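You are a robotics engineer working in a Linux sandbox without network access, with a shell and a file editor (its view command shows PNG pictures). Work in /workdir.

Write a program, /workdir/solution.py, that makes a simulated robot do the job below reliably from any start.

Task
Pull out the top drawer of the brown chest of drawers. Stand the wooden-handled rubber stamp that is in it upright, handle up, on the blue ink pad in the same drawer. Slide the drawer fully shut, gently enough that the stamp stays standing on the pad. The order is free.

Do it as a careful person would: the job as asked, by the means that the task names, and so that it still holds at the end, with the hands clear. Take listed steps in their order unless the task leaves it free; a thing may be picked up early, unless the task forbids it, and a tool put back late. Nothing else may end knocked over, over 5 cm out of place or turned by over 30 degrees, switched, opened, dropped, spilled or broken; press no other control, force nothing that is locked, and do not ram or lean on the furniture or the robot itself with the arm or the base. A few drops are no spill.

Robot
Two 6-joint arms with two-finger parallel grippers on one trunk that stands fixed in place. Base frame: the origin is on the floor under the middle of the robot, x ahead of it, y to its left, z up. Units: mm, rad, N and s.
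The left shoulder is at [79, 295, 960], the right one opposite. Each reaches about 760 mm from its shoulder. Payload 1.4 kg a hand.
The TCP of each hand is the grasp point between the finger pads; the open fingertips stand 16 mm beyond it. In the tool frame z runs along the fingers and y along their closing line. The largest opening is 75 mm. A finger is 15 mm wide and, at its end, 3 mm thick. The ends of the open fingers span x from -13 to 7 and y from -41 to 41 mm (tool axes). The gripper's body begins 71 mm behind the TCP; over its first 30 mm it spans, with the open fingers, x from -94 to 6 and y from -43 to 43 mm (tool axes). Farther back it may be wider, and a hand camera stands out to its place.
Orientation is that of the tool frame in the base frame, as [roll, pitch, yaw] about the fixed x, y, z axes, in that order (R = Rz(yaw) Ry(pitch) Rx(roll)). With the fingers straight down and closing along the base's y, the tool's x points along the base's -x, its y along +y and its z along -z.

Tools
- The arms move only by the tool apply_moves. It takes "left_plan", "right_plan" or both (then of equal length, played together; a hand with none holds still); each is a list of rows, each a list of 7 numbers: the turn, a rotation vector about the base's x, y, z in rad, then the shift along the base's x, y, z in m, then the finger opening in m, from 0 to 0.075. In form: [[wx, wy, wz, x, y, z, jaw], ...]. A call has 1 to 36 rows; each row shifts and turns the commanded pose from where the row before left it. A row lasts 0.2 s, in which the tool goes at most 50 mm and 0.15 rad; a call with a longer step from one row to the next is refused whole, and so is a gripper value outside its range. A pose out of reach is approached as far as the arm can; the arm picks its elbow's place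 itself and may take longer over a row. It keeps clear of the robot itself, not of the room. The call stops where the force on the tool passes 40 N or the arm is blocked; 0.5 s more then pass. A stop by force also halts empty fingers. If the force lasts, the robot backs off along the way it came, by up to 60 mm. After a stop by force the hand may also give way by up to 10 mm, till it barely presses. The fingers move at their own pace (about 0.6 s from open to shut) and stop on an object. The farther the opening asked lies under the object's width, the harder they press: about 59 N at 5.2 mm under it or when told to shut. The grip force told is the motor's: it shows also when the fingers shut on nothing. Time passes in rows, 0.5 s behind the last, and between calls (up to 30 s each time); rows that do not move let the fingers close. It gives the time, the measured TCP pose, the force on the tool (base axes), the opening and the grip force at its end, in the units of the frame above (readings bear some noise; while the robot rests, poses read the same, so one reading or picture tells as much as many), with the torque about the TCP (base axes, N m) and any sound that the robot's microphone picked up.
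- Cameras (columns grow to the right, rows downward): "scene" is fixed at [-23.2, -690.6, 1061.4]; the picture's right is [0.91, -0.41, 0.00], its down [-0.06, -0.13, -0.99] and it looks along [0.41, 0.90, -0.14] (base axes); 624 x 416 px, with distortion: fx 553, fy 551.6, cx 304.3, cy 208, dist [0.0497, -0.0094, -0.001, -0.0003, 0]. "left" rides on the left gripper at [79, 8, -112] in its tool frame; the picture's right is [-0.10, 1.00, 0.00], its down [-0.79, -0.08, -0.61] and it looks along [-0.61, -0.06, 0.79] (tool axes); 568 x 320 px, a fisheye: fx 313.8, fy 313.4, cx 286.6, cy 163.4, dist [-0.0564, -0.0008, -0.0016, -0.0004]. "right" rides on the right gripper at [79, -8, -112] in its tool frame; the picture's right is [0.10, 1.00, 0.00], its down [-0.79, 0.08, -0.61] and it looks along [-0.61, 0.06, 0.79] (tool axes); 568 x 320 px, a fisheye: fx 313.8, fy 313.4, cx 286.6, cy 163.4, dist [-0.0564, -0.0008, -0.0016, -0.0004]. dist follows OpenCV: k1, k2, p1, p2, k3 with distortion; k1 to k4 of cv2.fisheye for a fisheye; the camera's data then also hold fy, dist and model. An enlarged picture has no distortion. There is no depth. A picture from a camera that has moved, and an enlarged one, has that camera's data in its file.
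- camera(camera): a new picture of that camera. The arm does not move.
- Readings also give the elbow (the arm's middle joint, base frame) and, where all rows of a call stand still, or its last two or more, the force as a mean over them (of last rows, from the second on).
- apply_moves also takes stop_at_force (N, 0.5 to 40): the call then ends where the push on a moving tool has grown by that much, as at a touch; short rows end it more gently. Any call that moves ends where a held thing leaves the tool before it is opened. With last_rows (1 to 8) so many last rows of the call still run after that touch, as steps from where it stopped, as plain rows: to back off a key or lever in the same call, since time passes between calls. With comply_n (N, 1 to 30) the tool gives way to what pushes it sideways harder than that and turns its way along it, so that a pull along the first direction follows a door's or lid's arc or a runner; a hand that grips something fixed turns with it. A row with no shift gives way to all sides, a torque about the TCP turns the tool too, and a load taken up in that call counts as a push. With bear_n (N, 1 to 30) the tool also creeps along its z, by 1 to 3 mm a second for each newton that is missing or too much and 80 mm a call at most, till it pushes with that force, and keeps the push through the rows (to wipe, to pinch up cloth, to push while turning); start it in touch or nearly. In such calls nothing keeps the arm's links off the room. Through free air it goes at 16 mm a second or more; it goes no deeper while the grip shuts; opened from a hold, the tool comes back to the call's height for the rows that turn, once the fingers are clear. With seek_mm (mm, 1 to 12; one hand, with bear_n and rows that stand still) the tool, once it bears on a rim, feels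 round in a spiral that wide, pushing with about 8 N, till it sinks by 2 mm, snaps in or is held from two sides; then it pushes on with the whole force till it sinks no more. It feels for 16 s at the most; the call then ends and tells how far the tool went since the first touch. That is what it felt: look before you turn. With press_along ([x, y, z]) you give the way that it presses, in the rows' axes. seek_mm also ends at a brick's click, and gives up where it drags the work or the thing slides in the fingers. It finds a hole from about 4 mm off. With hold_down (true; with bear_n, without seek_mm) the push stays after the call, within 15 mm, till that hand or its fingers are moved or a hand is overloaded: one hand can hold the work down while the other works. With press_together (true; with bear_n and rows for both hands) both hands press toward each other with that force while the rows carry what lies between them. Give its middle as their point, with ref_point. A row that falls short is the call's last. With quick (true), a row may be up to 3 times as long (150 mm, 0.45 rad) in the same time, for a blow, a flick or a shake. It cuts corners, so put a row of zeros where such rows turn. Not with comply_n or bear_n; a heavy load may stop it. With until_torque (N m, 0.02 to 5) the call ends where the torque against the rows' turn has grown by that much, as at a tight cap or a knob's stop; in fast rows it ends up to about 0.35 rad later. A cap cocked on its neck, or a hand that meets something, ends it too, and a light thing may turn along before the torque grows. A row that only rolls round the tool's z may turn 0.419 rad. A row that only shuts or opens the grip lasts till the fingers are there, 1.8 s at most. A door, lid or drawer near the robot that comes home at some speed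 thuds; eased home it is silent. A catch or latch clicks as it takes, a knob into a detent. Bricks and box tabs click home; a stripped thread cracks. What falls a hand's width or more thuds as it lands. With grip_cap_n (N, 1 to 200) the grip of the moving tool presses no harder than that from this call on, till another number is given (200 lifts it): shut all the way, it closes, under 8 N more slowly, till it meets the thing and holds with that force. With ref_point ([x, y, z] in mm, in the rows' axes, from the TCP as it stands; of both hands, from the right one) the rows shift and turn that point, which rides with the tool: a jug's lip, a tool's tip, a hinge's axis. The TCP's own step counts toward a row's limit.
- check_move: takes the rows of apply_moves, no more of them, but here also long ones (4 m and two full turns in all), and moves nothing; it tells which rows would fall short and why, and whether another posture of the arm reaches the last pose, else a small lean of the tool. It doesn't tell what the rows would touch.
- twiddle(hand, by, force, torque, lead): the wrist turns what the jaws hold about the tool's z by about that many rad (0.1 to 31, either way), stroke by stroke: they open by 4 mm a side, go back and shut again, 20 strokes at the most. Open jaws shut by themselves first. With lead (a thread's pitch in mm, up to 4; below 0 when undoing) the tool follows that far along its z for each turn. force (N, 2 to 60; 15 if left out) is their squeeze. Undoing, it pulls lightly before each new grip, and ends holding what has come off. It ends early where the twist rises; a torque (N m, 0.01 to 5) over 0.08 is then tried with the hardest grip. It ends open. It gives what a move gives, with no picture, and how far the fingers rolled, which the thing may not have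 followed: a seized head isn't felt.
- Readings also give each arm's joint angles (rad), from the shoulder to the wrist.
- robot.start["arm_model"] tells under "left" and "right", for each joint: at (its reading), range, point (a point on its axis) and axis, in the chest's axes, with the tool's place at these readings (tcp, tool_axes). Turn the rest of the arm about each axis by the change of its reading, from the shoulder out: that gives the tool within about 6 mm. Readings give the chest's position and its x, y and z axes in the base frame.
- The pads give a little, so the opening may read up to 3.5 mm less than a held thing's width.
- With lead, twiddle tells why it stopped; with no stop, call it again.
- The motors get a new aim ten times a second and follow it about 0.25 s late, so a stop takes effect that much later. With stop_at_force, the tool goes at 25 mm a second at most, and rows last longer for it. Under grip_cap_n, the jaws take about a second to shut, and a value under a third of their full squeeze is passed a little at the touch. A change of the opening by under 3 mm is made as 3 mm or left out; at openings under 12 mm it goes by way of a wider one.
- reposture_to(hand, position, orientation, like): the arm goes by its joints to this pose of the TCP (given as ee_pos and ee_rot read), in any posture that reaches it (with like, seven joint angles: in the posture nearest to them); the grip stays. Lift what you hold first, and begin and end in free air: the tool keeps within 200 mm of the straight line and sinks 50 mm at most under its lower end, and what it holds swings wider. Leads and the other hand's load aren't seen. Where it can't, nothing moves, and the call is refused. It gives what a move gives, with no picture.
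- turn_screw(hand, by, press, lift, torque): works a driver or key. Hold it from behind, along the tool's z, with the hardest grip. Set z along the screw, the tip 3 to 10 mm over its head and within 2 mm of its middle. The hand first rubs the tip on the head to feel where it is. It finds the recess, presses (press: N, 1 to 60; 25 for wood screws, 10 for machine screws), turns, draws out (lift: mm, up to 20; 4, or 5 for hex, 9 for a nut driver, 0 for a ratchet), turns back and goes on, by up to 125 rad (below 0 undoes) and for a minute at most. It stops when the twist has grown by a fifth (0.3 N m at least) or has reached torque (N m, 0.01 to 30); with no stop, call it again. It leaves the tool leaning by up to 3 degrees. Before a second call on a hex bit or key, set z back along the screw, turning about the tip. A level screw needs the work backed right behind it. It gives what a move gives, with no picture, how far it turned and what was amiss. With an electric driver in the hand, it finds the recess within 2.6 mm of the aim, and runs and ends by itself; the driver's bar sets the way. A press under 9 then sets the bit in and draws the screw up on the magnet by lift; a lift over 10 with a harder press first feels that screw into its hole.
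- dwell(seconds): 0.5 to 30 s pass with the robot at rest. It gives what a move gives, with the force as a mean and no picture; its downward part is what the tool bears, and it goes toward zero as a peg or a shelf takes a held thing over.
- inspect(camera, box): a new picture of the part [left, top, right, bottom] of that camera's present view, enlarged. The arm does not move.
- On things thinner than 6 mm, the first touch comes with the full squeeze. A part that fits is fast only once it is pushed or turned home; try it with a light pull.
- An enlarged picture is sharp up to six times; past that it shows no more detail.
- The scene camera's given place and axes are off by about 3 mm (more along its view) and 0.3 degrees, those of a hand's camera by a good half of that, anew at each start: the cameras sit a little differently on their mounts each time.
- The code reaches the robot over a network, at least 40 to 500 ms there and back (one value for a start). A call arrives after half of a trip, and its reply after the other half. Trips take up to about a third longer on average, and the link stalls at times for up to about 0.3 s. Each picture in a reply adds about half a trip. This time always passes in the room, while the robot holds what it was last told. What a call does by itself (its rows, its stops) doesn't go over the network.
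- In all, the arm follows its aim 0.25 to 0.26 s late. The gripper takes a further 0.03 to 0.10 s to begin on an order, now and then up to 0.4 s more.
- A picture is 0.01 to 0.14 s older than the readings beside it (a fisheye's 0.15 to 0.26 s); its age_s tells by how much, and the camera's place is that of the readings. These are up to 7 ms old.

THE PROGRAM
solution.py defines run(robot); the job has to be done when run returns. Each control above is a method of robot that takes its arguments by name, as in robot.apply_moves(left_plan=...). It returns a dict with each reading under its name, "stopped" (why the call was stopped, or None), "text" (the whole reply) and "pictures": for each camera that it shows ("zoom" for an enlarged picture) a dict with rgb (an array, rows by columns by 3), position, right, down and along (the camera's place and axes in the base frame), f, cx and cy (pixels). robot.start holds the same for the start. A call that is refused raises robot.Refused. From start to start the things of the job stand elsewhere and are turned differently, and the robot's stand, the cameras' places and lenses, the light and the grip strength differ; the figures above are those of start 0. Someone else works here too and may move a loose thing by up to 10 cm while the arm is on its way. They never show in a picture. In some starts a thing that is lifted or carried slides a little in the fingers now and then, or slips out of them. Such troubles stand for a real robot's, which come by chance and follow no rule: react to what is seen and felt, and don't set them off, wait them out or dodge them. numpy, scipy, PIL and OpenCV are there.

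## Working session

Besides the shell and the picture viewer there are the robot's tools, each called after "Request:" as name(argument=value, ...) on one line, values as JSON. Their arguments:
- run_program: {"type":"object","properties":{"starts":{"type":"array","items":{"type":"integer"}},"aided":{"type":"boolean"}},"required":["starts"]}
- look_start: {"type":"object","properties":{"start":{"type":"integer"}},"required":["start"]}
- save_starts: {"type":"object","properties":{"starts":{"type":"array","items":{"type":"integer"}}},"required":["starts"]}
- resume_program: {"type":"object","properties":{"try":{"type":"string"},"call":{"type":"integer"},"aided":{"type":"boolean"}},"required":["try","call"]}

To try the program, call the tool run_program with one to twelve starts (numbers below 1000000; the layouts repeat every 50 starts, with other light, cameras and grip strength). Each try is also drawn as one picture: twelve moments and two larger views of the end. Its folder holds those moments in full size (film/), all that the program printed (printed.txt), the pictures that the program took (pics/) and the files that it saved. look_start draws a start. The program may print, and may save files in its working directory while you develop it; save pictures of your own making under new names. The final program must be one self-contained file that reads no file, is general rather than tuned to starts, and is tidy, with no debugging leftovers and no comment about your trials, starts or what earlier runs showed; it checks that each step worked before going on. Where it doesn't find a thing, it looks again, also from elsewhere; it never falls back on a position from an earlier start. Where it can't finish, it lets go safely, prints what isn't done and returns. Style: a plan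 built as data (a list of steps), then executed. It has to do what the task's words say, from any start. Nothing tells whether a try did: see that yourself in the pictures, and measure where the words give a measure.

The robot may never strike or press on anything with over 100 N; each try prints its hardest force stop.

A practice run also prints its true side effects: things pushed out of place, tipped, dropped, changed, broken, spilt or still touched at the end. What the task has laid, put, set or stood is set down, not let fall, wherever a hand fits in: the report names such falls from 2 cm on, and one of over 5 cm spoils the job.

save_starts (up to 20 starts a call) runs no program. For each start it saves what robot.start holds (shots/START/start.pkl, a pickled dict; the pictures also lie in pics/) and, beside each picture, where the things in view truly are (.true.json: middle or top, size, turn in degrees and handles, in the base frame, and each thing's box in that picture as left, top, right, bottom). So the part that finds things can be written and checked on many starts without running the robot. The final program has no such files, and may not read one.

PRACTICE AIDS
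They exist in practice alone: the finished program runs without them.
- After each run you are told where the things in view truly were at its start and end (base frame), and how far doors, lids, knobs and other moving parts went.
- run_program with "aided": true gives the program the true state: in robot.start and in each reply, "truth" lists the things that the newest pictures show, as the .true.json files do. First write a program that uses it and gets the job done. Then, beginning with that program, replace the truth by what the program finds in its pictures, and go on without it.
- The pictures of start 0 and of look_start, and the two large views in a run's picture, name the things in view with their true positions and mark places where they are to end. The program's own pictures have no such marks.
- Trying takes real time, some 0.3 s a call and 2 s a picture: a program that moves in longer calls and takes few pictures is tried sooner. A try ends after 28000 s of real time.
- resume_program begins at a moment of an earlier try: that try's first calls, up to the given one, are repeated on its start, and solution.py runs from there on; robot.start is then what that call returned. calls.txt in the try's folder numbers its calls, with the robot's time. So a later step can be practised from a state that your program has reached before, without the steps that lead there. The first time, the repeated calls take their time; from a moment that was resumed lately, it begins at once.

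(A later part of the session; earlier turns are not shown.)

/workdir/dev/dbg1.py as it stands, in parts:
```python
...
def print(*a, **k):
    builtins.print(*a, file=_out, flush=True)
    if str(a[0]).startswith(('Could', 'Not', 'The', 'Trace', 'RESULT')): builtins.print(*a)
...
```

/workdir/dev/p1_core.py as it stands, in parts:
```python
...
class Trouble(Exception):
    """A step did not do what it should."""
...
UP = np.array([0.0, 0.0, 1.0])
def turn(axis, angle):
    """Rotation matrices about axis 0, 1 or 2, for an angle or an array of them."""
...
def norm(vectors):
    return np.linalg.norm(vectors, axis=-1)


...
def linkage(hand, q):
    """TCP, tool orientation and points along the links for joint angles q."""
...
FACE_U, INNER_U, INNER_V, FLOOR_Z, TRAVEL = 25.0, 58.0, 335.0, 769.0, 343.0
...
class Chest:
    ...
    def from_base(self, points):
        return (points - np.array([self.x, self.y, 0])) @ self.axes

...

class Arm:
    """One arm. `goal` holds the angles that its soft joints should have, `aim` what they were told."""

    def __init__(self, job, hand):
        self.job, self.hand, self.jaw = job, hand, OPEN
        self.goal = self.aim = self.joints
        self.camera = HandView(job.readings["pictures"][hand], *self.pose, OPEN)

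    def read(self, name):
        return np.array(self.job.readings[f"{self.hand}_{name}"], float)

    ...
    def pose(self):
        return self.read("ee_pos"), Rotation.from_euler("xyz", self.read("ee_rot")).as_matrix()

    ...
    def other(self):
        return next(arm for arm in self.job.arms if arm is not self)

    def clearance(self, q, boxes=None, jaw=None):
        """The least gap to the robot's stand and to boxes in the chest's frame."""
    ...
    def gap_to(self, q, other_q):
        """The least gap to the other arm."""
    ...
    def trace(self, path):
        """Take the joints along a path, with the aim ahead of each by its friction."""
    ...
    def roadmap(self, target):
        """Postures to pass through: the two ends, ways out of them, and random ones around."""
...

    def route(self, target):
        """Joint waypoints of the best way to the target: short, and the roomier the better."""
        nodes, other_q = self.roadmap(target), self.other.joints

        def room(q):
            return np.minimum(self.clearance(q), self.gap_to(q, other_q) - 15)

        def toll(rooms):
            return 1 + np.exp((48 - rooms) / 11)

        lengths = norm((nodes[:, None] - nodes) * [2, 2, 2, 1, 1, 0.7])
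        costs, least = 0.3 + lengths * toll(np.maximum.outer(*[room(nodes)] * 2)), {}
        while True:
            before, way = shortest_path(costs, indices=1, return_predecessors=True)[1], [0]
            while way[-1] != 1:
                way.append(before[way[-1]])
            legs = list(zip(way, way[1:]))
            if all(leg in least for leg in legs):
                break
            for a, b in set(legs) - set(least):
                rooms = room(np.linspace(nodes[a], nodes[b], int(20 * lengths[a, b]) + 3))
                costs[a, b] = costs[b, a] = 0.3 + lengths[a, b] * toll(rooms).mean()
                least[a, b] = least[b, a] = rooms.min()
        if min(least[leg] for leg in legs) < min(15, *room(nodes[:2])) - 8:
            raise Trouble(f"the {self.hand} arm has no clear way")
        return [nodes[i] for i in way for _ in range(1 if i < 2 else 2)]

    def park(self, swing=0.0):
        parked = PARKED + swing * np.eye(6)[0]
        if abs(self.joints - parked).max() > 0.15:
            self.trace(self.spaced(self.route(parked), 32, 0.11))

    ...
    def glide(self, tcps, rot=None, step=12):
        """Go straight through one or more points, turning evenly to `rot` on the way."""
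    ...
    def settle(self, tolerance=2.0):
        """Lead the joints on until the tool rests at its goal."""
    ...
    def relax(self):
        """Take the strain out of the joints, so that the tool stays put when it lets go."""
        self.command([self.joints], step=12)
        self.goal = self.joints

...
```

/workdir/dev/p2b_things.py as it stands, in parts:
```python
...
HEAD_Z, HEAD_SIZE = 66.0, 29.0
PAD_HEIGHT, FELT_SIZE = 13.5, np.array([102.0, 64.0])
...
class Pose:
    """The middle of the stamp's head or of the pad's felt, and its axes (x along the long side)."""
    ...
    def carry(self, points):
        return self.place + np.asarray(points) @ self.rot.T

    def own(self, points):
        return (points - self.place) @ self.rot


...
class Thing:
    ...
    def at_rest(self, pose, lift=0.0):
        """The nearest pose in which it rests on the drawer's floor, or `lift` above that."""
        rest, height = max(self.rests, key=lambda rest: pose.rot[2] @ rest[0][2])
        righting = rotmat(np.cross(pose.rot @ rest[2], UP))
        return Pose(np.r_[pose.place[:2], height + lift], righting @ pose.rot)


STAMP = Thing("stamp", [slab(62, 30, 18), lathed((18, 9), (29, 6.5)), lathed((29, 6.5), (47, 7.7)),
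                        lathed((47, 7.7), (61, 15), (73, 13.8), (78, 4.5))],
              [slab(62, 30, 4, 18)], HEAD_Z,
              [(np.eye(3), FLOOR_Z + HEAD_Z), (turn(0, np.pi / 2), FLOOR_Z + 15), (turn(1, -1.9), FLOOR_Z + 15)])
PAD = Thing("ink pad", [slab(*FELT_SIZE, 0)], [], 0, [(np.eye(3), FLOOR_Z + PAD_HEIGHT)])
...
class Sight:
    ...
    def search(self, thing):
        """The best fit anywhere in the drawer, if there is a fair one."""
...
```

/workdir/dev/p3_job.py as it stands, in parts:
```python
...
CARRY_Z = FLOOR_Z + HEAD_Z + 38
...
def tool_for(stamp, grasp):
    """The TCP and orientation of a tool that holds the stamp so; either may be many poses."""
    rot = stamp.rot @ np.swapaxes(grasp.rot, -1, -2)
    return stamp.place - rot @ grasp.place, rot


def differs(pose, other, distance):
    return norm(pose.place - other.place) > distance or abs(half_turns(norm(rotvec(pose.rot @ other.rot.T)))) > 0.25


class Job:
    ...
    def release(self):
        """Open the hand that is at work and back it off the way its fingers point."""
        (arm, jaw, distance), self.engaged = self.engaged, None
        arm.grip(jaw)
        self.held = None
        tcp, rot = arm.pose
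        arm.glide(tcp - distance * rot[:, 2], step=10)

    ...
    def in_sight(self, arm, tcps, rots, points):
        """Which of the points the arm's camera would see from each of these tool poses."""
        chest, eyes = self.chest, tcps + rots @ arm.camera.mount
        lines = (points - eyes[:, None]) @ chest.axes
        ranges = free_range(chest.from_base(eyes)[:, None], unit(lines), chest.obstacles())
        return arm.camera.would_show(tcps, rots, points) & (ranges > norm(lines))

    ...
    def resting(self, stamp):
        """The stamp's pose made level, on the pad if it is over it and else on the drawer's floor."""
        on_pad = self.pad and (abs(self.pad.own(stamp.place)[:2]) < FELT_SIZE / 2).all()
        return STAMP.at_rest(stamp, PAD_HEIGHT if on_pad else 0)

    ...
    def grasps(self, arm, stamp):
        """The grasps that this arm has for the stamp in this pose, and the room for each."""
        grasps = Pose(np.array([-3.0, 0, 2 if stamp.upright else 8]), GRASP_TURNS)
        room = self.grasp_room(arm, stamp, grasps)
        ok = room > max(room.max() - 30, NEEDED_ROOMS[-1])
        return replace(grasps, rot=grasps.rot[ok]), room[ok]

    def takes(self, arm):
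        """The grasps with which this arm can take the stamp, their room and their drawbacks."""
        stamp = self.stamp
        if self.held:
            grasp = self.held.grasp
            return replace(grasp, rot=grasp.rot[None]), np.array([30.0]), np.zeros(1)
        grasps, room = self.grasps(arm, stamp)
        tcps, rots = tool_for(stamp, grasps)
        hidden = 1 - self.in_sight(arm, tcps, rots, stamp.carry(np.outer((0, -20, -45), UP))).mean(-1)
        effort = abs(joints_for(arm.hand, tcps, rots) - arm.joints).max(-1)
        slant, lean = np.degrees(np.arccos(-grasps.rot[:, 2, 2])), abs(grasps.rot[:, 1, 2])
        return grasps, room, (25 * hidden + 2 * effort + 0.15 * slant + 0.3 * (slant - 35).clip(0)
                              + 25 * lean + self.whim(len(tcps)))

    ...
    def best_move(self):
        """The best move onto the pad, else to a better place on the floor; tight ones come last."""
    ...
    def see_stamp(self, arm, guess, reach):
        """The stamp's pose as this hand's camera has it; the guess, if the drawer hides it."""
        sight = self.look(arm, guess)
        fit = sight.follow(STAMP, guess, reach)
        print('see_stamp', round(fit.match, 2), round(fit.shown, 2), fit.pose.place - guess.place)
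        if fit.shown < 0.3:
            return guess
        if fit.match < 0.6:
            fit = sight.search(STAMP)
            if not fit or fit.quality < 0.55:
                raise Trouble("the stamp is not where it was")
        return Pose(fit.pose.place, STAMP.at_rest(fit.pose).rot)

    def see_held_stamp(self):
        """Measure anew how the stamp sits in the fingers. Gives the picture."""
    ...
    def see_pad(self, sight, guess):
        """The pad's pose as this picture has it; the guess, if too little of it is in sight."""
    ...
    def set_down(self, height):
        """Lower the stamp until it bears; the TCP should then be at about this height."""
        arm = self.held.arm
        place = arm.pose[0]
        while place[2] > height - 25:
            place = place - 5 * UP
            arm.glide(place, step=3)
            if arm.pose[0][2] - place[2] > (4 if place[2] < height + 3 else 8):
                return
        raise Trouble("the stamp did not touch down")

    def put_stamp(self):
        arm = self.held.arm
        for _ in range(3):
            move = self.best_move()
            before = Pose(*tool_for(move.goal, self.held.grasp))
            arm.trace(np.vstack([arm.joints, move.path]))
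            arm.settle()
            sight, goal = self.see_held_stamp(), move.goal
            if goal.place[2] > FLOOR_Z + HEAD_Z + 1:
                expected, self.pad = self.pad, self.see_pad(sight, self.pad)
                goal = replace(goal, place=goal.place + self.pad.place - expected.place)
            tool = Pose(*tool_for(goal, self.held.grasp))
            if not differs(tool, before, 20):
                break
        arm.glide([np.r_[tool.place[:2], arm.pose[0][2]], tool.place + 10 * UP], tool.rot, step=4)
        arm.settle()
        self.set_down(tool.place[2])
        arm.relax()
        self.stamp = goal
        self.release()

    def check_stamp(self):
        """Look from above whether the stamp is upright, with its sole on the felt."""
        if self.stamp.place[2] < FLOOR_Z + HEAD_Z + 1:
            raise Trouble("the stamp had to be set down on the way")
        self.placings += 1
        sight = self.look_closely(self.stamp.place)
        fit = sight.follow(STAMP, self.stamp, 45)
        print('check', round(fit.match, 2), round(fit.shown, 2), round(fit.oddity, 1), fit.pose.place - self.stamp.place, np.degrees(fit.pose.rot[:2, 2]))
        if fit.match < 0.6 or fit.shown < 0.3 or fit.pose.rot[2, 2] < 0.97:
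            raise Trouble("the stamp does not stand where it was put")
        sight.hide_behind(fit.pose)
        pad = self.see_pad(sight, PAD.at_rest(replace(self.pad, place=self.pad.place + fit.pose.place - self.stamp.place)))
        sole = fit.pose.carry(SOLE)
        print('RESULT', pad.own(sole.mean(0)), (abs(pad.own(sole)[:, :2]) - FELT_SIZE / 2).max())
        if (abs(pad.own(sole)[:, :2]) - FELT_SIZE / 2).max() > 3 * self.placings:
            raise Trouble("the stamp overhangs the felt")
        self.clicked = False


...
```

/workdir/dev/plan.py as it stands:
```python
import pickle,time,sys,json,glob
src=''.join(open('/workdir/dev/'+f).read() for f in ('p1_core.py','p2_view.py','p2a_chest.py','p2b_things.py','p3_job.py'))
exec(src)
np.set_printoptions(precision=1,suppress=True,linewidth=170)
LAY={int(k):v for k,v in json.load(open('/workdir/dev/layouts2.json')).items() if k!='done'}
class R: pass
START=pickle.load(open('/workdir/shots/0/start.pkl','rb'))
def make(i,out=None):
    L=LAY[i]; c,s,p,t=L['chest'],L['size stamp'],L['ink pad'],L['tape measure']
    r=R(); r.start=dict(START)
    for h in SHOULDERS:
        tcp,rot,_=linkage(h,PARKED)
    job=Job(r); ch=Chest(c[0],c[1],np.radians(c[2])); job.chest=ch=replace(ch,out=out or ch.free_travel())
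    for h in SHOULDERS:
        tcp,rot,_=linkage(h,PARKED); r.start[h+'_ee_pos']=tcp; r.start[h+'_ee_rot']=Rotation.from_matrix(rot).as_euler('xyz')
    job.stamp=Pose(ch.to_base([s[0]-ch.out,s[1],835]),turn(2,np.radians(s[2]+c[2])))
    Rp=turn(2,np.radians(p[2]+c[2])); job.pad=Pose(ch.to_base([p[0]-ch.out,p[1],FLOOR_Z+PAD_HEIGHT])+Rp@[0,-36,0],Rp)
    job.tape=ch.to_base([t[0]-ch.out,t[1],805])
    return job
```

```bash
cd /workdir; for s in 1 26 4 24 21; do echo == $s; grep -v '^  \|^STEP\|^close' runs/022_start$s/out.txt | cut -c1-170; done; echo; grep -n 'hold\|Could' runs/022_start27/out.txt | cut -c1-150; awk '/STEP pick up/{f=1} f' runs/022_start27/out.txt | head -40 | cut -c1-215
```

```text
== 1
STATE [639.1 -47.7   0.1   0. ] False
hold knob left [  2. 201. 829.] [ 1.   0.  -0.3] 228.66666666666666
hold rim right [ 41.5 -40.  892. ] [-0.   0.3 -0.9] 343.0
STATE [639.1 -47.7   0.1 343. ] False
STATE [639.1 -47.7   0.1 343. ] (array([-259.6,  129. ,  835. ]), -163) (array([-60.9, 235.1, 782.5]), 135) [-198.9  -91.5  805. ]
move left floor_goals merit -9 room 11 z [-0.2 -0.  -1. ] [-0.  -0.2 -1. ] lean 0.0 [-168.  100.  835.] -45
see_stamp 0.97 0.72 [-2.4  0.4 -0.3]
see_stamp 0.98 0.13 [ 0.5 -0.1  0.7]
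held 0.97 0.52 [-0.4 -1.9 -1.8] [-1.5  0.3 -1.1]
STATE [639.1 -47.7   0.1 343. ] (array([-262.2,  127.6,  870.2]), -162) (array([-60.9, 235.1, 782.5]), 135) [-198.9  -91.5  805. ]
move left floor_goals merit 38 room 30 z [-0.2 -0.  -1. ] [-0.  -0.2 -1. ] lean -0.03 [-168.  100.  835.] -45
held 0.96 0.85 [ 0.2 -0.3 -0.6] [0.2 0.3 1.2]
STATE [639.1 -47.7   0.1 343. ] (array([-168.,  100.,  835.]), -90) (array([-60.9, 235.1, 782.5]), 135) [-198.9  -91.5  805. ]
Could not see that the stamp stands on the felt: the stamp had to be set down on the way.
STATE [639.1 -47.7   0.1 343. ] (array([-174.2,  108.9,  835. ]), 85) (array([-63.2, 239.7, 782.5]), 135) [-198.7  -89.7  805. ]
move left pad_goals merit 9 room 26 z [ 0.2 -0.6 -0.8] [ 0.6 -0.1 -0.8] lean 0.0 [-63.2 239.7 848.5] 10
see_stamp 0.93 0.95 [-0.3 -4.3 -0.9]
see_stamp 0.87 1.0 [-1.2  0.4  1.1]
held 0.92 0.85 [ 8.6 -2.7  7.4] [-2.9  0.9  3. ]
STATE [639.1 -47.7   0.1 343. ] (array([-179.7,  106. ,  856.9]), 90) (array([-63.2, 239.7, 782.5]), 135) [-198.7  -89.7  805. ]
move left pad_goals merit 10 room 26 z [ 0.2 -0.6 -0.8] [ 0.6 -0.1 -0.8] lean -0.07 [-63.2 239.7 848.5] 19
held 0.95 0.86 [-0.4 -0.3 -0.1] [-0.2 -0.1  0.2]
see_pad 0.96 0.1 [-0.9 -2.3 -0. ]
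STATE [639.1 -47.7   0.1 343. ] (array([-63.2, 239.7, 848.5]), 154) (array([-63.2, 239.7, 782.5]), 135) [-198.7  -89.7  805. ]
check 0.91 1.0 0.3 [-1.2  0.7  2. ] [ 1.1 -1. ]
see_pad 0.91 0.5 [ 4.3 -4.3 -3.6]
RESULT [7.8 0.1 2. ] -10.398815240562023
STATE [639.1 -47.7   0.1 343. ] (array([-63.2, 239.7, 848.5]), 154) (array([-63.2, 239.7, 782.5]), 135) [-198.7  -89.7  805. ]
hold rim right [  41.5 -120.   892. ] [-0.   0.3 -0.9] 185.79166666666669
hold face right [  9.  -0. 830.] [ 1.   0.  -0.3] 0.0
STATE [639.1 -47.7   0.1   0. ] False
STATE [639.1 -47.7   0.1   0. ] False
The stamp stands on the ink pad and the drawer is shut.
== 26
STATE [642.5 -51.   -0.1   0. ] False
hold knob left [  2. 201. 829.] [ 0.9 -0.  -0.4] 228.66666666666666
hold knob right [  2. 201. 829.] [ 1.  -0.  -0.3] 256.7967695326113
hold rim left [ 41.5 160.  892. ] [-0.  -0.3 -0.9] 343.0
STATE [642.5 -51.   -0.1 343. ] False
STATE [642.5 -51.   -0.1 343. ] (array([-265.,   20.,  835.]), 96) (array([-170.6,  179.7,  782.5]), -20) [-214.1  -41.   805. ]
move left pad_goals merit -34 room 3 z [-0.  -0.3 -1. ] [ 0.2 -0.1 -1. ] lean -0.26 [-170.6  179.7  848.5] 0
see_stamp 0.97 0.26 [ 2.1  3.8 -1.9]
see_stamp 0.0 0.0 [0. 0. 0.]
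held 1.0 0.04 [-1.9  0.7 -0.5] [-1.4  0.4 -1. ]
STATE [642.5 -51.   -0.1 343. ] (array([-265.6,   21.5,  866.5]), 95) (array([-170.6,  179.7,  782.5]), -20) [-214.1  -41.   805. ]
move left pad_goals merit 28 room 30 z [-0.  -0.3 -1. ] [ 0.2 -0.1 -1. ] lean -0.26 [-170.6  179.7  848.5] 0
held 0.98 0.93 [-6.3  0.1  4.4] [-3.4  1.9 -1.1]
see_pad 0.95 0.57 [  6.9   1.6 -11.4]
STATE [642.5 -51.   -0.1 343. ] (array([-163.7,  181.2,  848.5]), 160) (array([-163.7,  181.2,  782.5]), -19) [-214.1  -41.   805. ]
check 0.8 1.0 0.2 [-3.3 -5.5 -1.2] [ 0.5 -0.7]
see_pad 0.94 0.5 [  0.2  -0.4 -13.6]
RESULT [-1.1  0.9 -1.1] -17.289833469647014
STATE [642.5 -51.   -0.1 343. ] (array([-163.7,  181.2,  848.5]), 160) (array([-163.7,  181.2,  782.5]), -19) [-214.1  -41.   805. ]
hold rim right [  41.5 -120.   892. ] [ 0.   0.3 -0.9] 185.79166666666669
hold face right [  9. 120. 830.] [ 1.  -0.  -0.3] 0.0
STATE [642.5 -51.   -0.1   0. ] False
STATE [642.5 -51.   -0.1   0. ] False
The stamp stands on the ink pad and the drawer is shut.
== 4
STATE [ 602.8 -583.   -43.4    0. ] False
hold knob right [  2. 201. 829.] [ 0.7 -0.7 -0.3] 343.0
STATE [ 602.8 -583.   -43.4  343. ] False
STATE [ 602.8 -583.   -43.4  343. ] (array([-178.9,    7.4,  835. ]), 68) (array([-15.4, 203.6, 782.5]), -33) [ -97.9 -268.2  805. ]
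move right pad_goals merit -15 room 15 z [ 0.5  0.7 -0.5] [ 0.7 -0.5 -0.5] lean 0.0 [-15.4 203.6 848.5] 10
see_stamp 0.9 0.67 [  1.6   5.  -11.3]
see_stamp 0.84 1.0 [6.1 0.1 3.3]
see_stamp 0.86 0.89 [ 0.   0.1 -0.5]
held 0.91 0.93 [0.2 1.2 0.6] [ 0.8  3.8 -2.2]
STATE [ 602.8 -583.   -43.4  343. ] (array([-178.9,   17.1,  859.6]), 65) (array([-15.4, 203.6, 782.5]), -33) [ -97.9 -268.2  805. ]
move right pad_goals merit 16 room 19 z [ 0.5  0.7 -0.5] [ 0.7 -0.6 -0.4] lean 0.04 [-15.4 203.6 848.5] 0
held 0.93 0.9 [-0.4 -0.  -0.3] [ 0.2  0.6 -0.2]
see_pad 0.47 0.01 [ 0.5 -3.8  1.8]
STATE [ 602.8 -583.   -43.4  343. ] (array([-15.4, 203.6, 848.5]), -33) (array([-15.4, 203.6, 782.5]), -33) [ -97.9 -268.2  805. ]
check 0.81 0.99 2.4 [10.  -3.   1.9] [3.2 4. ]
see_pad 0.89 0.4 [  8.3 -12.6   1.1]
RESULT [-14.4  -0.7   2.2] -6.473147620199192
STATE [ 602.8 -583.   -43.4  343. ] (array([-15.4, 203.6, 848.5]), -33) (array([-15.4, 203.6, 782.5]), -33) [ -97.9 -268.2  805. ]
hold face right [  9. 120. 830.] [ 0.7 -0.7 -0.3] 0.0
STATE [ 602.8 -583.   -43.4    0. ] False
STATE [ 602.8 -583.   -43.4    0. ] False
The stamp stands on the ink pad and the drawer is shut.
== 24
STATE [538.8 -99.9  -0.5   0. ] False
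hold knob right [  2. 201. 829.] [ 1.  -0.  -0.3] 142.91666666666666
hold rim left [ 41.5 240.  892. ] [-0.  -0.3 -0.9] 343.0
STATE [538.8 -99.9  -0.5 343. ] False
STATE [538.8 -99.9  -0.5 343. ] (array([-249.1,   -1.5,  835. ]), 67) (array([-81.5,  52.4, 782.5]), -14) [-191.8 -283.1  805. ]
move right pad_goals merit 5 room 21 z [-0.4  0.2 -0.9] [ 0.2  0.4 -0.9] lean 0.24 [-81.5  52.4 848.5] 0
see_stamp 0.92 1.0 [ 6.1 -9.9 -1.3]
see_stamp 0.94 0.95 [-7.2 -2.4  0.8]
see_stamp 0.94 0.95 [ 1.9 -0.7  0. ]
held 0.93 0.78 [-2.   0.5  0.6] [-1.1 -1.3 -2.9]
STATE [538.8 -99.9  -0.5 343. ] (array([-246.6,  -14.2,  870. ]), 67) (array([-81.5,  52.4, 782.5]), -14) [-191.8 -283.1  805. ]
move right pad_goals merit 24 room 27 z [-0.4  0.2 -0.9] [ 0.1  0.4 -0.9] lean 0.21 [-81.5  52.4 848.5] 0
held 0.91 0.75 [-0.4  0.5  0.4] [1.6 0.4 0.4]
see_pad 0.84 0.31 [ 1.2 -9.5  7.1]
STATE [538.8 -99.9  -0.5 343. ] (array([-80.2,  42.9, 848.5]), -14) (array([-80.2,  42.9, 782.5]), -13) [-191.8 -283.1  805. ]
check 0.87 1.0 0.5 [11.8  4.4 -1.6] [-0.4 -0.6]
see_pad 0.88 0.54 [ 8.7 -3.4  9.7]
RESULT [-8.9  2.3 -1.5] -12.33354073157075
STATE [538.8 -99.9  -0.5 343. ] (array([-80.2,  42.9, 848.5]), -14) (array([-80.2,  42.9, 782.5]), -13) [-191.8 -283.1  805. ]
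hold rim left [ 41.5 200.  892. ] [-0.  -0.3 -0.9] 100.04166666666669
hold face left [  9. -60. 830.] [ 1.  -0.  -0.3] 0.0
STATE [538.8 -99.9  -0.5   0. ] False
STATE [538.8 -99.9  -0.5   0. ] False
The stamp stands on the ink pad and the drawer is shut.
== 21
STATE [585.2 -55.1  -0.5   0. ] False
hold knob right [  2. 201. 829.] [ 1.  -0.  -0.3] 200.08333333333331
hold rim left [ 41.5 160.  892. ] [-0.  -0.3 -0.9] 343.0
STATE [585.2 -55.1  -0.5 343. ] False
STATE [585.2 -55.1  -0.5 343. ] (array([-183.3,  -59.6,  835. ]), 129) (array([-150.3,  157.7,  782.5]), -1) [-202.2 -158.4  805. ]
move left pad_goals merit 9 room 27 z [-0.1 -0.5 -0.9] [ 0.3 -0.4 -0.9] lean 0.0 [-150.3  157.7  848.5] -10
see_stamp 0.91 1.0 [ 2.  -1.1  3.6]
see_stamp 0.92 0.99 [-0.3  2.2  1.6]
held 0.98 0.94 [ 5.3  0.5 -1.4] [-0.6 -1.  -2.3]
STATE [585.2 -55.1  -0.5 343. ] (array([-177.5,  -58. ,  875.7]), 132) (array([-150.3,  157.7,  782.5]), -1) [-202.2 -158.4  805. ]
move left pad_goals merit 25 room 27 z [-0.1 -0.5 -0.9] [ 0.3 -0.4 -0.9] lean 0.02 [-150.3  157.7  848.5] 0
held 0.93 0.9 [-1.   0.6  0.7] [1.6 0.9 1.1]
see_pad 0.94 0.34 [ 2.  -0.1  2.9]
STATE [585.2 -55.1  -0.5 343. ] (array([-148.2,  157.6,  848.5]), 179) (array([-148.2,  157.6,  782.5]), 0) [-202.2 -158.4  805. ]
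check 0.81 0.99 0.1 [-1.8  0.1 -1.2] [-0.1 -0.2]
see_pad 0.88 0.53 [-1.   4.7  4. ]
RESULT [ 1.2 -4.3 -1.2] -13.946220075308993
STATE [585.2 -55.1  -0.5 343. ] (array([-148.2,  157.6,  848.5]), 179) (array([-148.2,  157.6,  782.5]), 0) [-202.2 -158.4  805. ]
hold rim right [  41.5 -120.   892. ] [ 0.   0.3 -0.9] 128.625
hold face left [  9. -60. 830.] [ 1.  -0.  -0.3] 0.0
STATE [585.2 -55.1  -0.5   0. ] False
STATE [585.2 -55.1  -0.5   0. ] False
The stamp stands on the ink pad and the drawer is shut.

9:hold knob left [  2. 201. 829.] [ 0.9 -0.  -0.4] 157.20833333333331
22:hold knob right [  2. 201. 829.] [ 1.  -0.  -0.3] 197.82827342891952
24:Could not pull out the top drawer: the right arm has no clear way.
26:hold knob right [  2. 201. 829.] [ 1.  -0.  -0.3] 197.82827342891952
41:hold rim right [ 41.5 -40.  892. ] [ 0.   0.3 -0.9] 343.0
113:Could not see that the stamp stands on the felt: the stamp overhangs the felt.
166:hold rim right [  41.5 -160.   892. ] [ 0.   0.3 -0.9] 128.625
179:hold face left [  9. -60. 830.] [ 1.  -0.  -0.3] 0.0
STEP pick up the stamp
move right pad_goals merit 11 room 30 z [ 0.4 -0.6 -0.6] [ 0.3  0.7 -0.6] lean 0.0 [-123.9  161.6  848.5] 0
  62 t=154 r trace/travel/come_near n=16 at [462.9 -72.7 888.3] off [-0.3  0.7  2.9] F [-0.2 -0.4  1.5] w 65.6  
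  63 camera picture/look/see_stamp/take_stamp/action [('top ches', 343.0, ''), ('size sta', [495.0, -131.0, 808.0], 0), ('ink pad', [494.0, 149.0, 777.0], 0)]
see_stamp 0.94 0.99 [-0.5  4.4 13.3]
  64 t=156 r trace/glide/take_stamp n=5 at [479.2 -93.4 870.1] off [-1.4  0.5 -2.9] F [ 4.   4.4 -0.1] w 65.6  
  65 t=158 r trace/glide/take_stamp n=6 at [ 497.5 -118.3  846.3] off [-0.9  0.5 -1. ] F [-4.2 -2.8  1.2] w 65.6  
  66 camera picture/look/see_stamp/take_stamp/action [('top ches', 343.0, ''), ('size sta', [495.0, -131.0, 808.0], 0), ('ink pad', [494.0, 149.0, 777.0], 0)]
see_stamp 0.9 0.99 [-2.4 -1.9 -2.6]
  67 t=160 r grip/take_stamp/action n=2 at [ 497.8 -118.6  848.2] off [-0.6  0.2  0.9] F [0.8 0.6 1. ] w 28.2  
  68 t=162 r trace/glide/take_stamp n=8 at [ 497.3 -119.8  882.7] off [-0.5 -1.2 -3.5] F [ 0.8  1.3 -1.3] w 26.9  
  69 camera picture/look/see_held_stamp/take_stamp/action [('top ches', 343.0, ''), ('size sta', [499.0, -132.0, 828.0], 3), ('ink pad', [494.0, 149.0, 777.0], 0)]
held 0.92 0.86 [ 9.8  2.2 15.2] [4.3 0.3 1.2]
STATE [588.4  -3.3  -1.3 343. ] (array([ -81.6, -124.3,  866.5]), 88) (array([-123.9,  161.6,  782.5]), 31) [-110.  -235.2  805. ]
STEP stand the stamp on the pad
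move right pad_goals merit 26 room 30 z [ 0.4 -0.6 -0.6] [ 0.3  0.7 -0.6] lean 0.03 [-123.9  161.6  848.5] 0
  70 t=171 r trace/put_stamp/action n=35 at [466.7 150.7 888.9] off [-0.7 -1.  -0.2] F [-0.6 -1.1  0. ] w 26.9  
  71 camera picture/look/see_held_stamp/put_stamp/action [('top ches', 343.0, ''), ('size sta', [469.0, 148.0, 836.0], 3), ('ink pad', [494.0, 149.0, 777.0], 0)]
held 0.95 0.87 [-0.2 -0.1  1. ] [ 0.5 -0.4  0.5]
see_pad 0.09 0.0 [ 1.5 -0.6 -0.4]
  72 t=174 r trace/glide/put_stamp n=5 at [466.8 150.3 878.3] off [-0.3 -0.7  3.1] F [-0.2  0.3  1. ] w 26.9  
  73 t=175 r settle/put_stamp/action n=2 at [467.5 151.5 878.8] off [0.4 0.5 3.6] F [-2.5 -3.3  1.3] w 26.9  
  74 t=176 r settle/put_stamp/action n=2 at [469.2 152.6 877.7] off [2.1 1.6 2.5] F [-8.6 -7.   0.4] w 26.9  
  75 t=177 r settle/put_stamp/action n=2 at [469.1 152.4 878.7] off [2.  1.4 3.5] F [3.9 3.5 1.5] w 26.9  
  76 t=178 r trace/glide/set_down n=3 at [470.1 153.2 878.1] off [1.  0.8 4.4] F [-5.1 -4.2  0.1] w 26.9  
  77 t=180 r trace/glide/set_down n=5 at [470.8 154.9 877.7] off [1.7 2.5 9. ] F [1.2 0.2 2.8] w 26.9  
  78 t=181 r relax/put_stamp/action n=2 at [471.4 155.  878.9] off [ 2.3  2.6 10.2] F [ 1.5  0.2 -1.1] w 26.9  
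  79 t=182 r grip/release/put_stamp n=2 at [471.5 154.8 878.6] off [ 0.1 -0.2 -0.3] F [ 1.4  2.2 -0.5] w 65.9  
  80 t=184 r trace/glide/release n=7 at [456.9 115.1 909.5] off [ 0.   0.6 -3.5] F [ 3.4  4.  -1.4] w 65.9  
STATE [588.4  -3.3  -1.3 343. ] (array([-123.9,  161.6,  848.5]), -149) (array([-123.9,  161.6,  782.5]), 31) [-110.  -235.2  805. ]
STEP see that the stamp stands on the felt
  81 t=190 r trace/park/travel n=23 at [ 225.3 -299.7 1070.4] off [-0.3  0.3  1.8] F [0.5 1.2 1.8] w 65.9  
  82 t=195 l trace/travel/face n=22 at [481.  133.9 897.6] off [1.1 0.8 0.4] F [-7.9  6.8 -0.9] w 75.0  
  83 camera picture/look/look_closely/check_stamp/action [('top ches', 343.0, ''), ('size sta', [470.0, 158.0, 823.0], 5), ('ink pad', [497.0, 152.0, 777.0], 0)]
check 0.87 0.99 5.5 [  3.8 -14.3   4.3] [-5.5  5.2]
see_pad 0.96 0.67 [16.  23.4  0.9]
RESULT [-21.1 -22.7   4.8] 5.629684260373054
Could not see that the stamp stands on the felt: the stamp overhangs the felt.
  84 t=202 l trace/park/withdraw n=22 at [ 224.7  300.3 1068.3] off [-0.9  0.3 -0.3] F [1.8 1.4 4. ] w 75.0  
STEP find the stamp and the ink pad
```

```bash
cd /workdir/dev; cat > ed.py <<'E'
class Ed:
    def __init__(s,f): s.f='/workdir/dev/'+f; s.s=open(s.f).read()
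    def rep(s,a,b):
        assert s.s.count(a)==1,(s.s.count(a),a)
        s.s=s.s.replace(a,b)
    def between(s,a,b,new):
        i=s.s.index(a); j=s.s.index(b,i); s.s=s.s[:i]+new+s.s[j:]
    def __enter__(s): return s
    def __exit__(s,t,*a):
        if t is None: open(s.f,'w').write(s.s)
E
python - <<'E'
from ed import Ed
with Ed('p1_core.py') as e:
    e.between('    def route(self, target):','    def park(self','''    def route(self, target):
        """Joint waypoints of a way to the target that is about as roomy as its ends, or more."""
        other_q = self.other.joints

        def room(q):
            return np.minimum(self.clearance(q), self.gap_to(q, other_q) - 15)

        for _ in range(4):
            nodes = self.roadmap(target)
            way, least = best_way(nodes, room)
            if least > min(15, *room(nodes[:2])) - 8:
                return [nodes[i] for i in way for _ in range(1 if i < 2 else 2)]
        raise Trouble(f"the {self.hand} arm has no clear way")

''')
    e.rep('''class Arm:''','''def best_way(nodes, room):
    """The way from posture 0 to 1 that is short and roomy, and the least room on it."""
    def toll(rooms):
        return 1 + np.exp((48 - rooms) / 11)

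    lengths = norm((nodes[:, None] - nodes) * [2, 2, 2, 1, 1, 0.7])
    costs, least = 0.3 + lengths * toll(np.maximum.outer(*[room(nodes)] * 2)), {}
    while True:
        before, way = shortest_path(costs, indices=1, return_predecessors=True)[1], [0]
        while way[-1] != 1:
            way.append(before[way[-1]])
        legs = set(zip(way, way[1:]))
        if legs <= set(least):
            return way, min(least[leg] for leg in legs)
        for a, b in legs - set(least):
            rooms = room(np.linspace(nodes[a], nodes[b], int(20 * lengths[a, b]) + 3))
            costs[a, b] = costs[b, a] = 0.3 + lengths[a, b] * toll(rooms).mean()
            least[a, b] = least[b, a] = rooms.min()


class Arm:''')
with Ed('p3_job.py') as e:
    e.rep('''        if fit.shown < 0.3:
            return guess
        if fit.match < 0.6:
            fit = sight.search(STAMP)''','''        if fit.shown < (0.15 if fit.match > 0.8 else 0.3):
            return guess
        if fit.match < 0.6:
            fit = sight.search(STAMP)''')
    e.rep('+ 25 * lean +','+ 30 * lean +')
    e.between('    def put_stamp(self):','    def check_stamp','''    def peek_at_pad(self):
        """Look at the pad on the way there, if the camera would see little of it from above it."""
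        move = self.best_move()
        arm = move.arm
        shown = self.in_sight(arm, *linkage(arm.hand, move.path)[:2], self.pad.carry(PAD.points)).mean(-1)
        stop = (shown + np.linspace(0, 0.4, len(shown))).argmax()
        print('peek', shown[stop], shown[-1], stop, len(shown))
        if on_pad(move.goal) and shown[stop] > shown[-1] + 0.2:
            arm.trace(np.vstack([arm.joints, move.path[:stop + 1]]))
            self.pad = self.see_pad(self.see_held_stamp(), self.pad)

    def put_stamp(self):
        arm = self.held.arm
        self.peek_at_pad()
        for _ in range(3):
            move = self.best_move()
            before = Pose(*tool_for(move.goal, self.held.grasp))
            arm.trace(np.vstack([arm.joints, move.path]))
            arm.settle(4)
            sight, goal = self.see_held_stamp(), move.goal
            if on_pad(goal):
                expected, self.pad = self.pad, self.see_pad(sight, self.pad)
                goal = replace(goal, place=goal.place + self.pad.place - expected.place)
            tool = Pose(*tool_for(goal, self.held.grasp))
            if not differs(tool, before, 20):
                break
        arm.glide(tool.place + (CARRY_Z - goal.place[2]) * UP, tool.rot, step=4)
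        arm.settle()
        self.set_down(tool.place[2])
        arm.relax()
        self.stamp = goal
        self.release()

''')
    e.rep('''        if self.stamp.place[2] < FLOOR_Z + HEAD_Z + 1:
            raise''','''        if not on_pad(self.stamp):
            raise''')
    e.rep('''def differs(''','''def on_pad(stamp):
    return stamp.place[2] > FLOOR_Z + HEAD_Z + PAD_HEIGHT / 2


def differs(''')
    e.rep('''        on_pad = self.pad and (abs(self.pad.own(stamp.place)[:2]) < FELT_SIZE / 2).all()
        return STAMP.at_rest(stamp, PAD_HEIGHT if on_pad else 0)''','''        over_felt = self.pad and (abs(self.pad.own(stamp.place)[:2]) < FELT_SIZE / 2).all()
        return STAMP.at_rest(stamp, PAD_HEIGHT if over_felt else 0)''')
    e.rep('''        place = arm.pose[0]
        while place[2] > height - 25:''','''        place = linkage(arm.hand, arm.goal)[0]
        while place[2] > height - 30:''')
E
cat > t36.py <<'E'
from plan import *
for i in sorted(LAY):
    job=make(i); ch=job.chest
    try: move=job.best_move()
    except Trouble: continue
    arm=move.arm
    shown = job.in_sight(arm, *linkage(arm.hand, move.path)[:2], job.pad.carry(PAD.points)).mean(-1)
    print('   ',i,(shown*9).astype(int))
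E
python t36.py | grep -v ^move
cat > t37.py <<'E'
from plan import *
rng=np.random.default_rng(1)
for i in (0,3,8,9,14,19,23,27):
  for k in range(4):
    job=make(i); ch=job.chest
    rest,h=STAMP.rests[1 if k<3 else 2]; yaw=rng.uniform(-np.pi,np.pi)
    p=job.stamp.place+rng.uniform(0,1)*(job.pad.place-job.stamp.place)*0.5; rot=turn(2,yaw)@rest
    job.stamp=Pose(np.r_[p[:2],h],rot); job.stamp=replace(job.stamp,place=np.r_[job.stamp.carry(35*UP)[:2],h])
    t=time.time(); print(i,ch.from_base(job.stamp.place)[:2].round(),'head dir',round(np.degrees(np.arctan2(rot[1,2],rot[0,2]))),[int(job.grasps(a,job.stamp)[1].max(initial=-99)) for a in job.arms],end=' ')
    try: job.best_move()
    except Trouble as e: print('   ',e,round(time.time()-t))
E
python t37.py
```

```text
    0 [1 1 0 0 1 1 3 3 5 6 6 7 8 8 8 8 8 8 8 9 9 8 8 8 8]
    1 [0 0 0 0 0 0 0 0 0 0 0 0 0 0 0 0 0]
    2 [6 6 6 6 7 7 8 8 9 9 9 9 9]
    3 [9 8 7 7 6 6 6 6 6 6 6 5 5 5 6]
    4 [9 9 9 9 9 9 9 9 9 9 9 9 9 9 8 7 7 6 5 4 3 3 3]
    6 [8 9 9 9 9 9 9 9 9 9 9 9 9 9 9 9 8 8 7 7 7 7 7 8 8 8 9 9]
    7 [1 1 1 1 1 2 3 4 4 4 4 5 6 6 7 7 7 7 8 9]
    8 [6 5 5 5 3 3 3 4 4 6 6 7 8 8 9 9 9 9 9 9 8 8 8 8 7 7 7 7 7 7 7 6 6 7 9 9]
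    9 [1 1 2 3 3 5 6 6 6 6 8 8 8 9 8 6 6 6 6 6 6 6 6 7 7 7 8 8 7 5]
    10 [1 3 2 3 3 4 5 5 6 7 7 7 8 8 8 9 9 9 8]
    11 [0 0 1 1 3 4 4 5 5 6 7 7 7 7]
    12 [3 4 6 6 6 7 7 8 8 7]
    13 [7 7 9 9 9 9 9 9 9 9 9 9 9 9 9 8 8 7 6 6 6]
    14 [8 7 7 6 6 6 6 8 8 8 8 8 8 9 9 9 9 9 9 9 9 8 7 7]
    15 [0 0 0 0 0 0 0 0 0 0 0 0 0 1 1 1 1 3 3 4 4 5 6 6 6 6 7 7 8 8 8 8 8 8 8]
    16 [2 1 2 2 4 4 4 5 6 6 7 8 8 8 8 8 8 8 8 7 8 9 9 9 9 9 9 9 9 9 8]
    17 [0 0 0 1 3 4 5 6 7 8 8 8 7 6 6 6 5 4 3 1 1]
    19 [0 0 0 0 0 0 0 0 0 0 0 1 1 2 2 3 4 4 4 6 6 6 6 6 6 5 4 4 4]
    20 [9 9 9 7 8 8 8 8 8 9 9 9 9 9 9 8 7 7 6 6]
    21 [4 3 2 0 0 0 0 1 1 3 4 5 6 7 7 7 8 8 8 8]
    22 [2 2 2 2 2 2 1 1 1 1 2 1 1 1 2 4 4 5 6 6 8 8 8 8 9 9 9 9 9 9 8 8 8 8 8 8 8 8 8 9 9]
    23 [9 9 9 9 9 9 9 9 9 9 8 9 9 9 9 9 9 9 9 9 9 8 7 7 5]
    24 [2 2 2 3 3 3 4 4 6 6 6 7 7 7 7 8 8 8 9 9 9 9 9]
    25 [5 5 6 5 6 6 7 7 7 8 9 8 9 9]
    26 [4 1 0 0 0 1 2 3 3 4 5 6 6 7 7 7 7]
    27 [0 0 0 0 0 0 0 0 0 0 0 0 0 0 0 0 2 2 3 3 3 3 3 3 3 4 4 4 4 4 4 4 4 4 4 4]
    28 [4 4 4 4 5 4 5 6 6 6 7 7 7 8 8 9 9 9 9 9 9 9 9 9 9 9 9 9]
    29 [5 6 6 6 6 7 7 8 8 8 8 9 9 9 9 8 8 7 6]
0 [-192.  -83.] head dir -86 [-99, 3] move right pad_goals merit -23 room 3 z [-0.1  0.5 -0.9] [-0.3  0.8 -0.5] lean 0.0 [-145.2   60.6  848.5] 0
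0 [-223.  -26.] head dir 142 [-99, -99]     no hand can take the stamp to the pad 1
0 [-252. -116.] head dir -158 [-99, -99]     no hand can take the stamp to the pad 1
0 [-205. -133.] head dir -62 [-99, -8]     no hand can take the stamp to the pad 1
3 [-81.  67.] head dir -72 [-99, 0] move right pad_goals merit -30 room -4 z [ 0.1  0.6 -0.8] [-0.1  0.9 -0.5] lean 0.0 [-92.9 194.7 848.5] 0
3 [-57. 126.] head dir 1 [-99, -99]     no hand can take the stamp to the pad 1
3 [-123.  120.] head dir -151 [3, 0] move left pad_goals merit -37 room 3 z [ 0.4  0.3 -0.9] [ 0.5  0.7 -0.5] lean 0.0 [-92.9 194.7 848.5] -19
3 [-103.  152.] head dir 109 [-8, -99] move left floor_goals merit -34 room -10 z [-0.  -0.7 -0.8] [ 0.7 -0.6 -0.3] lean 0.09 [-78.   0. 835.] -45
8 [-184.   65.] head dir 138 [-11, -99] move left pad_goals merit -56 room -14 z [ 0.  -0.7 -0.7] [ 0.7  0.5 -0.5] lean -0.13 [-80.6 149.5 848.5] 19
8 [-198.   42.] head dir 163 [-99, -99]     no hand can take the stamp to the pad 1
8 [-128.   33.] head dir 0 [-99, -99]     no hand can take the stamp to the pad 1
8 [-163.   84.] head dir 175 [-99, -99]     no hand can take the stamp to the pad 1
9 [-166.  180.] head dir 76 [3, -99] move left pad_goals merit -24 room 3 z [ 0.  -0.4 -0.9] [ 0.4  0.9 -0.3] lean 0.0 [-161.5  283.4  848.5] 0
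9 [-170.   64.] head dir -75 [-9, 3] move right pad_goals merit -28 room 3 z [ 0.   0.4 -0.9] [ 0.2  0.9 -0.3] lean 0.0 [-161.5  283.4  848.5] 0
9 [-202.  191.] head dir 148 [-99, -99]     no hand can take the stamp to the pad 1
9 [-214.   77.] head dir -174 [-99, -99]     no hand can take the stamp to the pad 1
14 [-91. -92.] head dir -46 [-99, -13] move right pad_goals merit -45 room -14 z [ 0.1  0.6 -0.8] [-0.1  0.9 -0.3] lean 0.09 [-123.2   94.4  848.5] 0
14 [-93. -75.] head dir -49 [-99, -9] move right pad_goals merit -39 room -10 z [ 0.1  0.6 -0.8] [-0.1  0.9 -0.3] lean 0.0 [-123.2   94.4  848.5] 0
14 [-122.  -66.] head dir 104 [1, 3] move right pad_goals merit -21 room 3 z [ 0.2 -0.5 -0.9] [ 0.5  0.7 -0.5] lean 0.0 [-123.2   94.4  848.5] 0
14 [-142. -153.] head dir 165 [-99, -99]     no hand can take the stamp to the pad 1
19 [-86.  26.] head dir -39 [-99, -99]     no hand can take the stamp to the pad 1
19 [-119.  -60.] head dir -57 [-99, 0] move right pad_goals merit -32 room 0 z [-0.   0.4 -0.9] [ 0.6  0.7 -0.3] lean 0.09 [-63.  201.7 848.5] 0
19 [-98.  21.] head dir 32 [-12, -99]     no hand can take the stamp to the pad 1
19 [-150.   33.] head dir -176 [-99, -99]     no hand can take the stamp to the pad 1
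23 [-142.   50.] head dir 143 [0, 3] move right pad_goals merit -26 room 3 z [ 0.2 -0.3 -0.9] [ 0.3  0.9 -0.3] lean 0.0 [-97.5 194.6 848.5] 0
23 [-82.  10.] head dir -24 [-99, -99]     no hand can take the stamp to the pad 1
23 [-147.   39.] head dir 159 [-99, 0] move right pad_goals merit -32 room 0 z [ 0.3 -0.3 -0.9] [ 0.2  0.9 -0.3] lean 0.09 [-97.5 194.6 848.5] 0
23 [-112.  -44.] head dir 69 [-8, -99] move left pad_goals merit -43 room -10 z [ 0.  -0.7 -0.8] [ 0.7 -0.6 -0.3] lean -0.09 [-97.5 194.6 848.5] 0
27 [-70.  25.] head dir 38 [-99, -99]     no hand can take the stamp to the pad 1
27 [-70. -32.] head dir 46 [-12, -99] move left pad_goals merit -51 room -12 z [-0.1 -0.8 -0.6] [ 0.4  0.7 -0.6] lean 0.17 [-107.9  180.8  848.5] -19
27 [-125. -135.] head dir -171 [-2, -99] move left floor_goals merit -10 room -3 z [ 0.4 -0.2 -0.9] [ 0.6 -0.7 -0.3] lean -0.09 [-78.   0. 835.] 0
27 [-117.  -45.] head dir -128 [-3, 3] move left floor_goals merit -16 room -3 z [ 0.6  0.5 -0.6] [-0.1 -0.9 -0.5] lean 0.0 [-168.   50.  835.] 45
```

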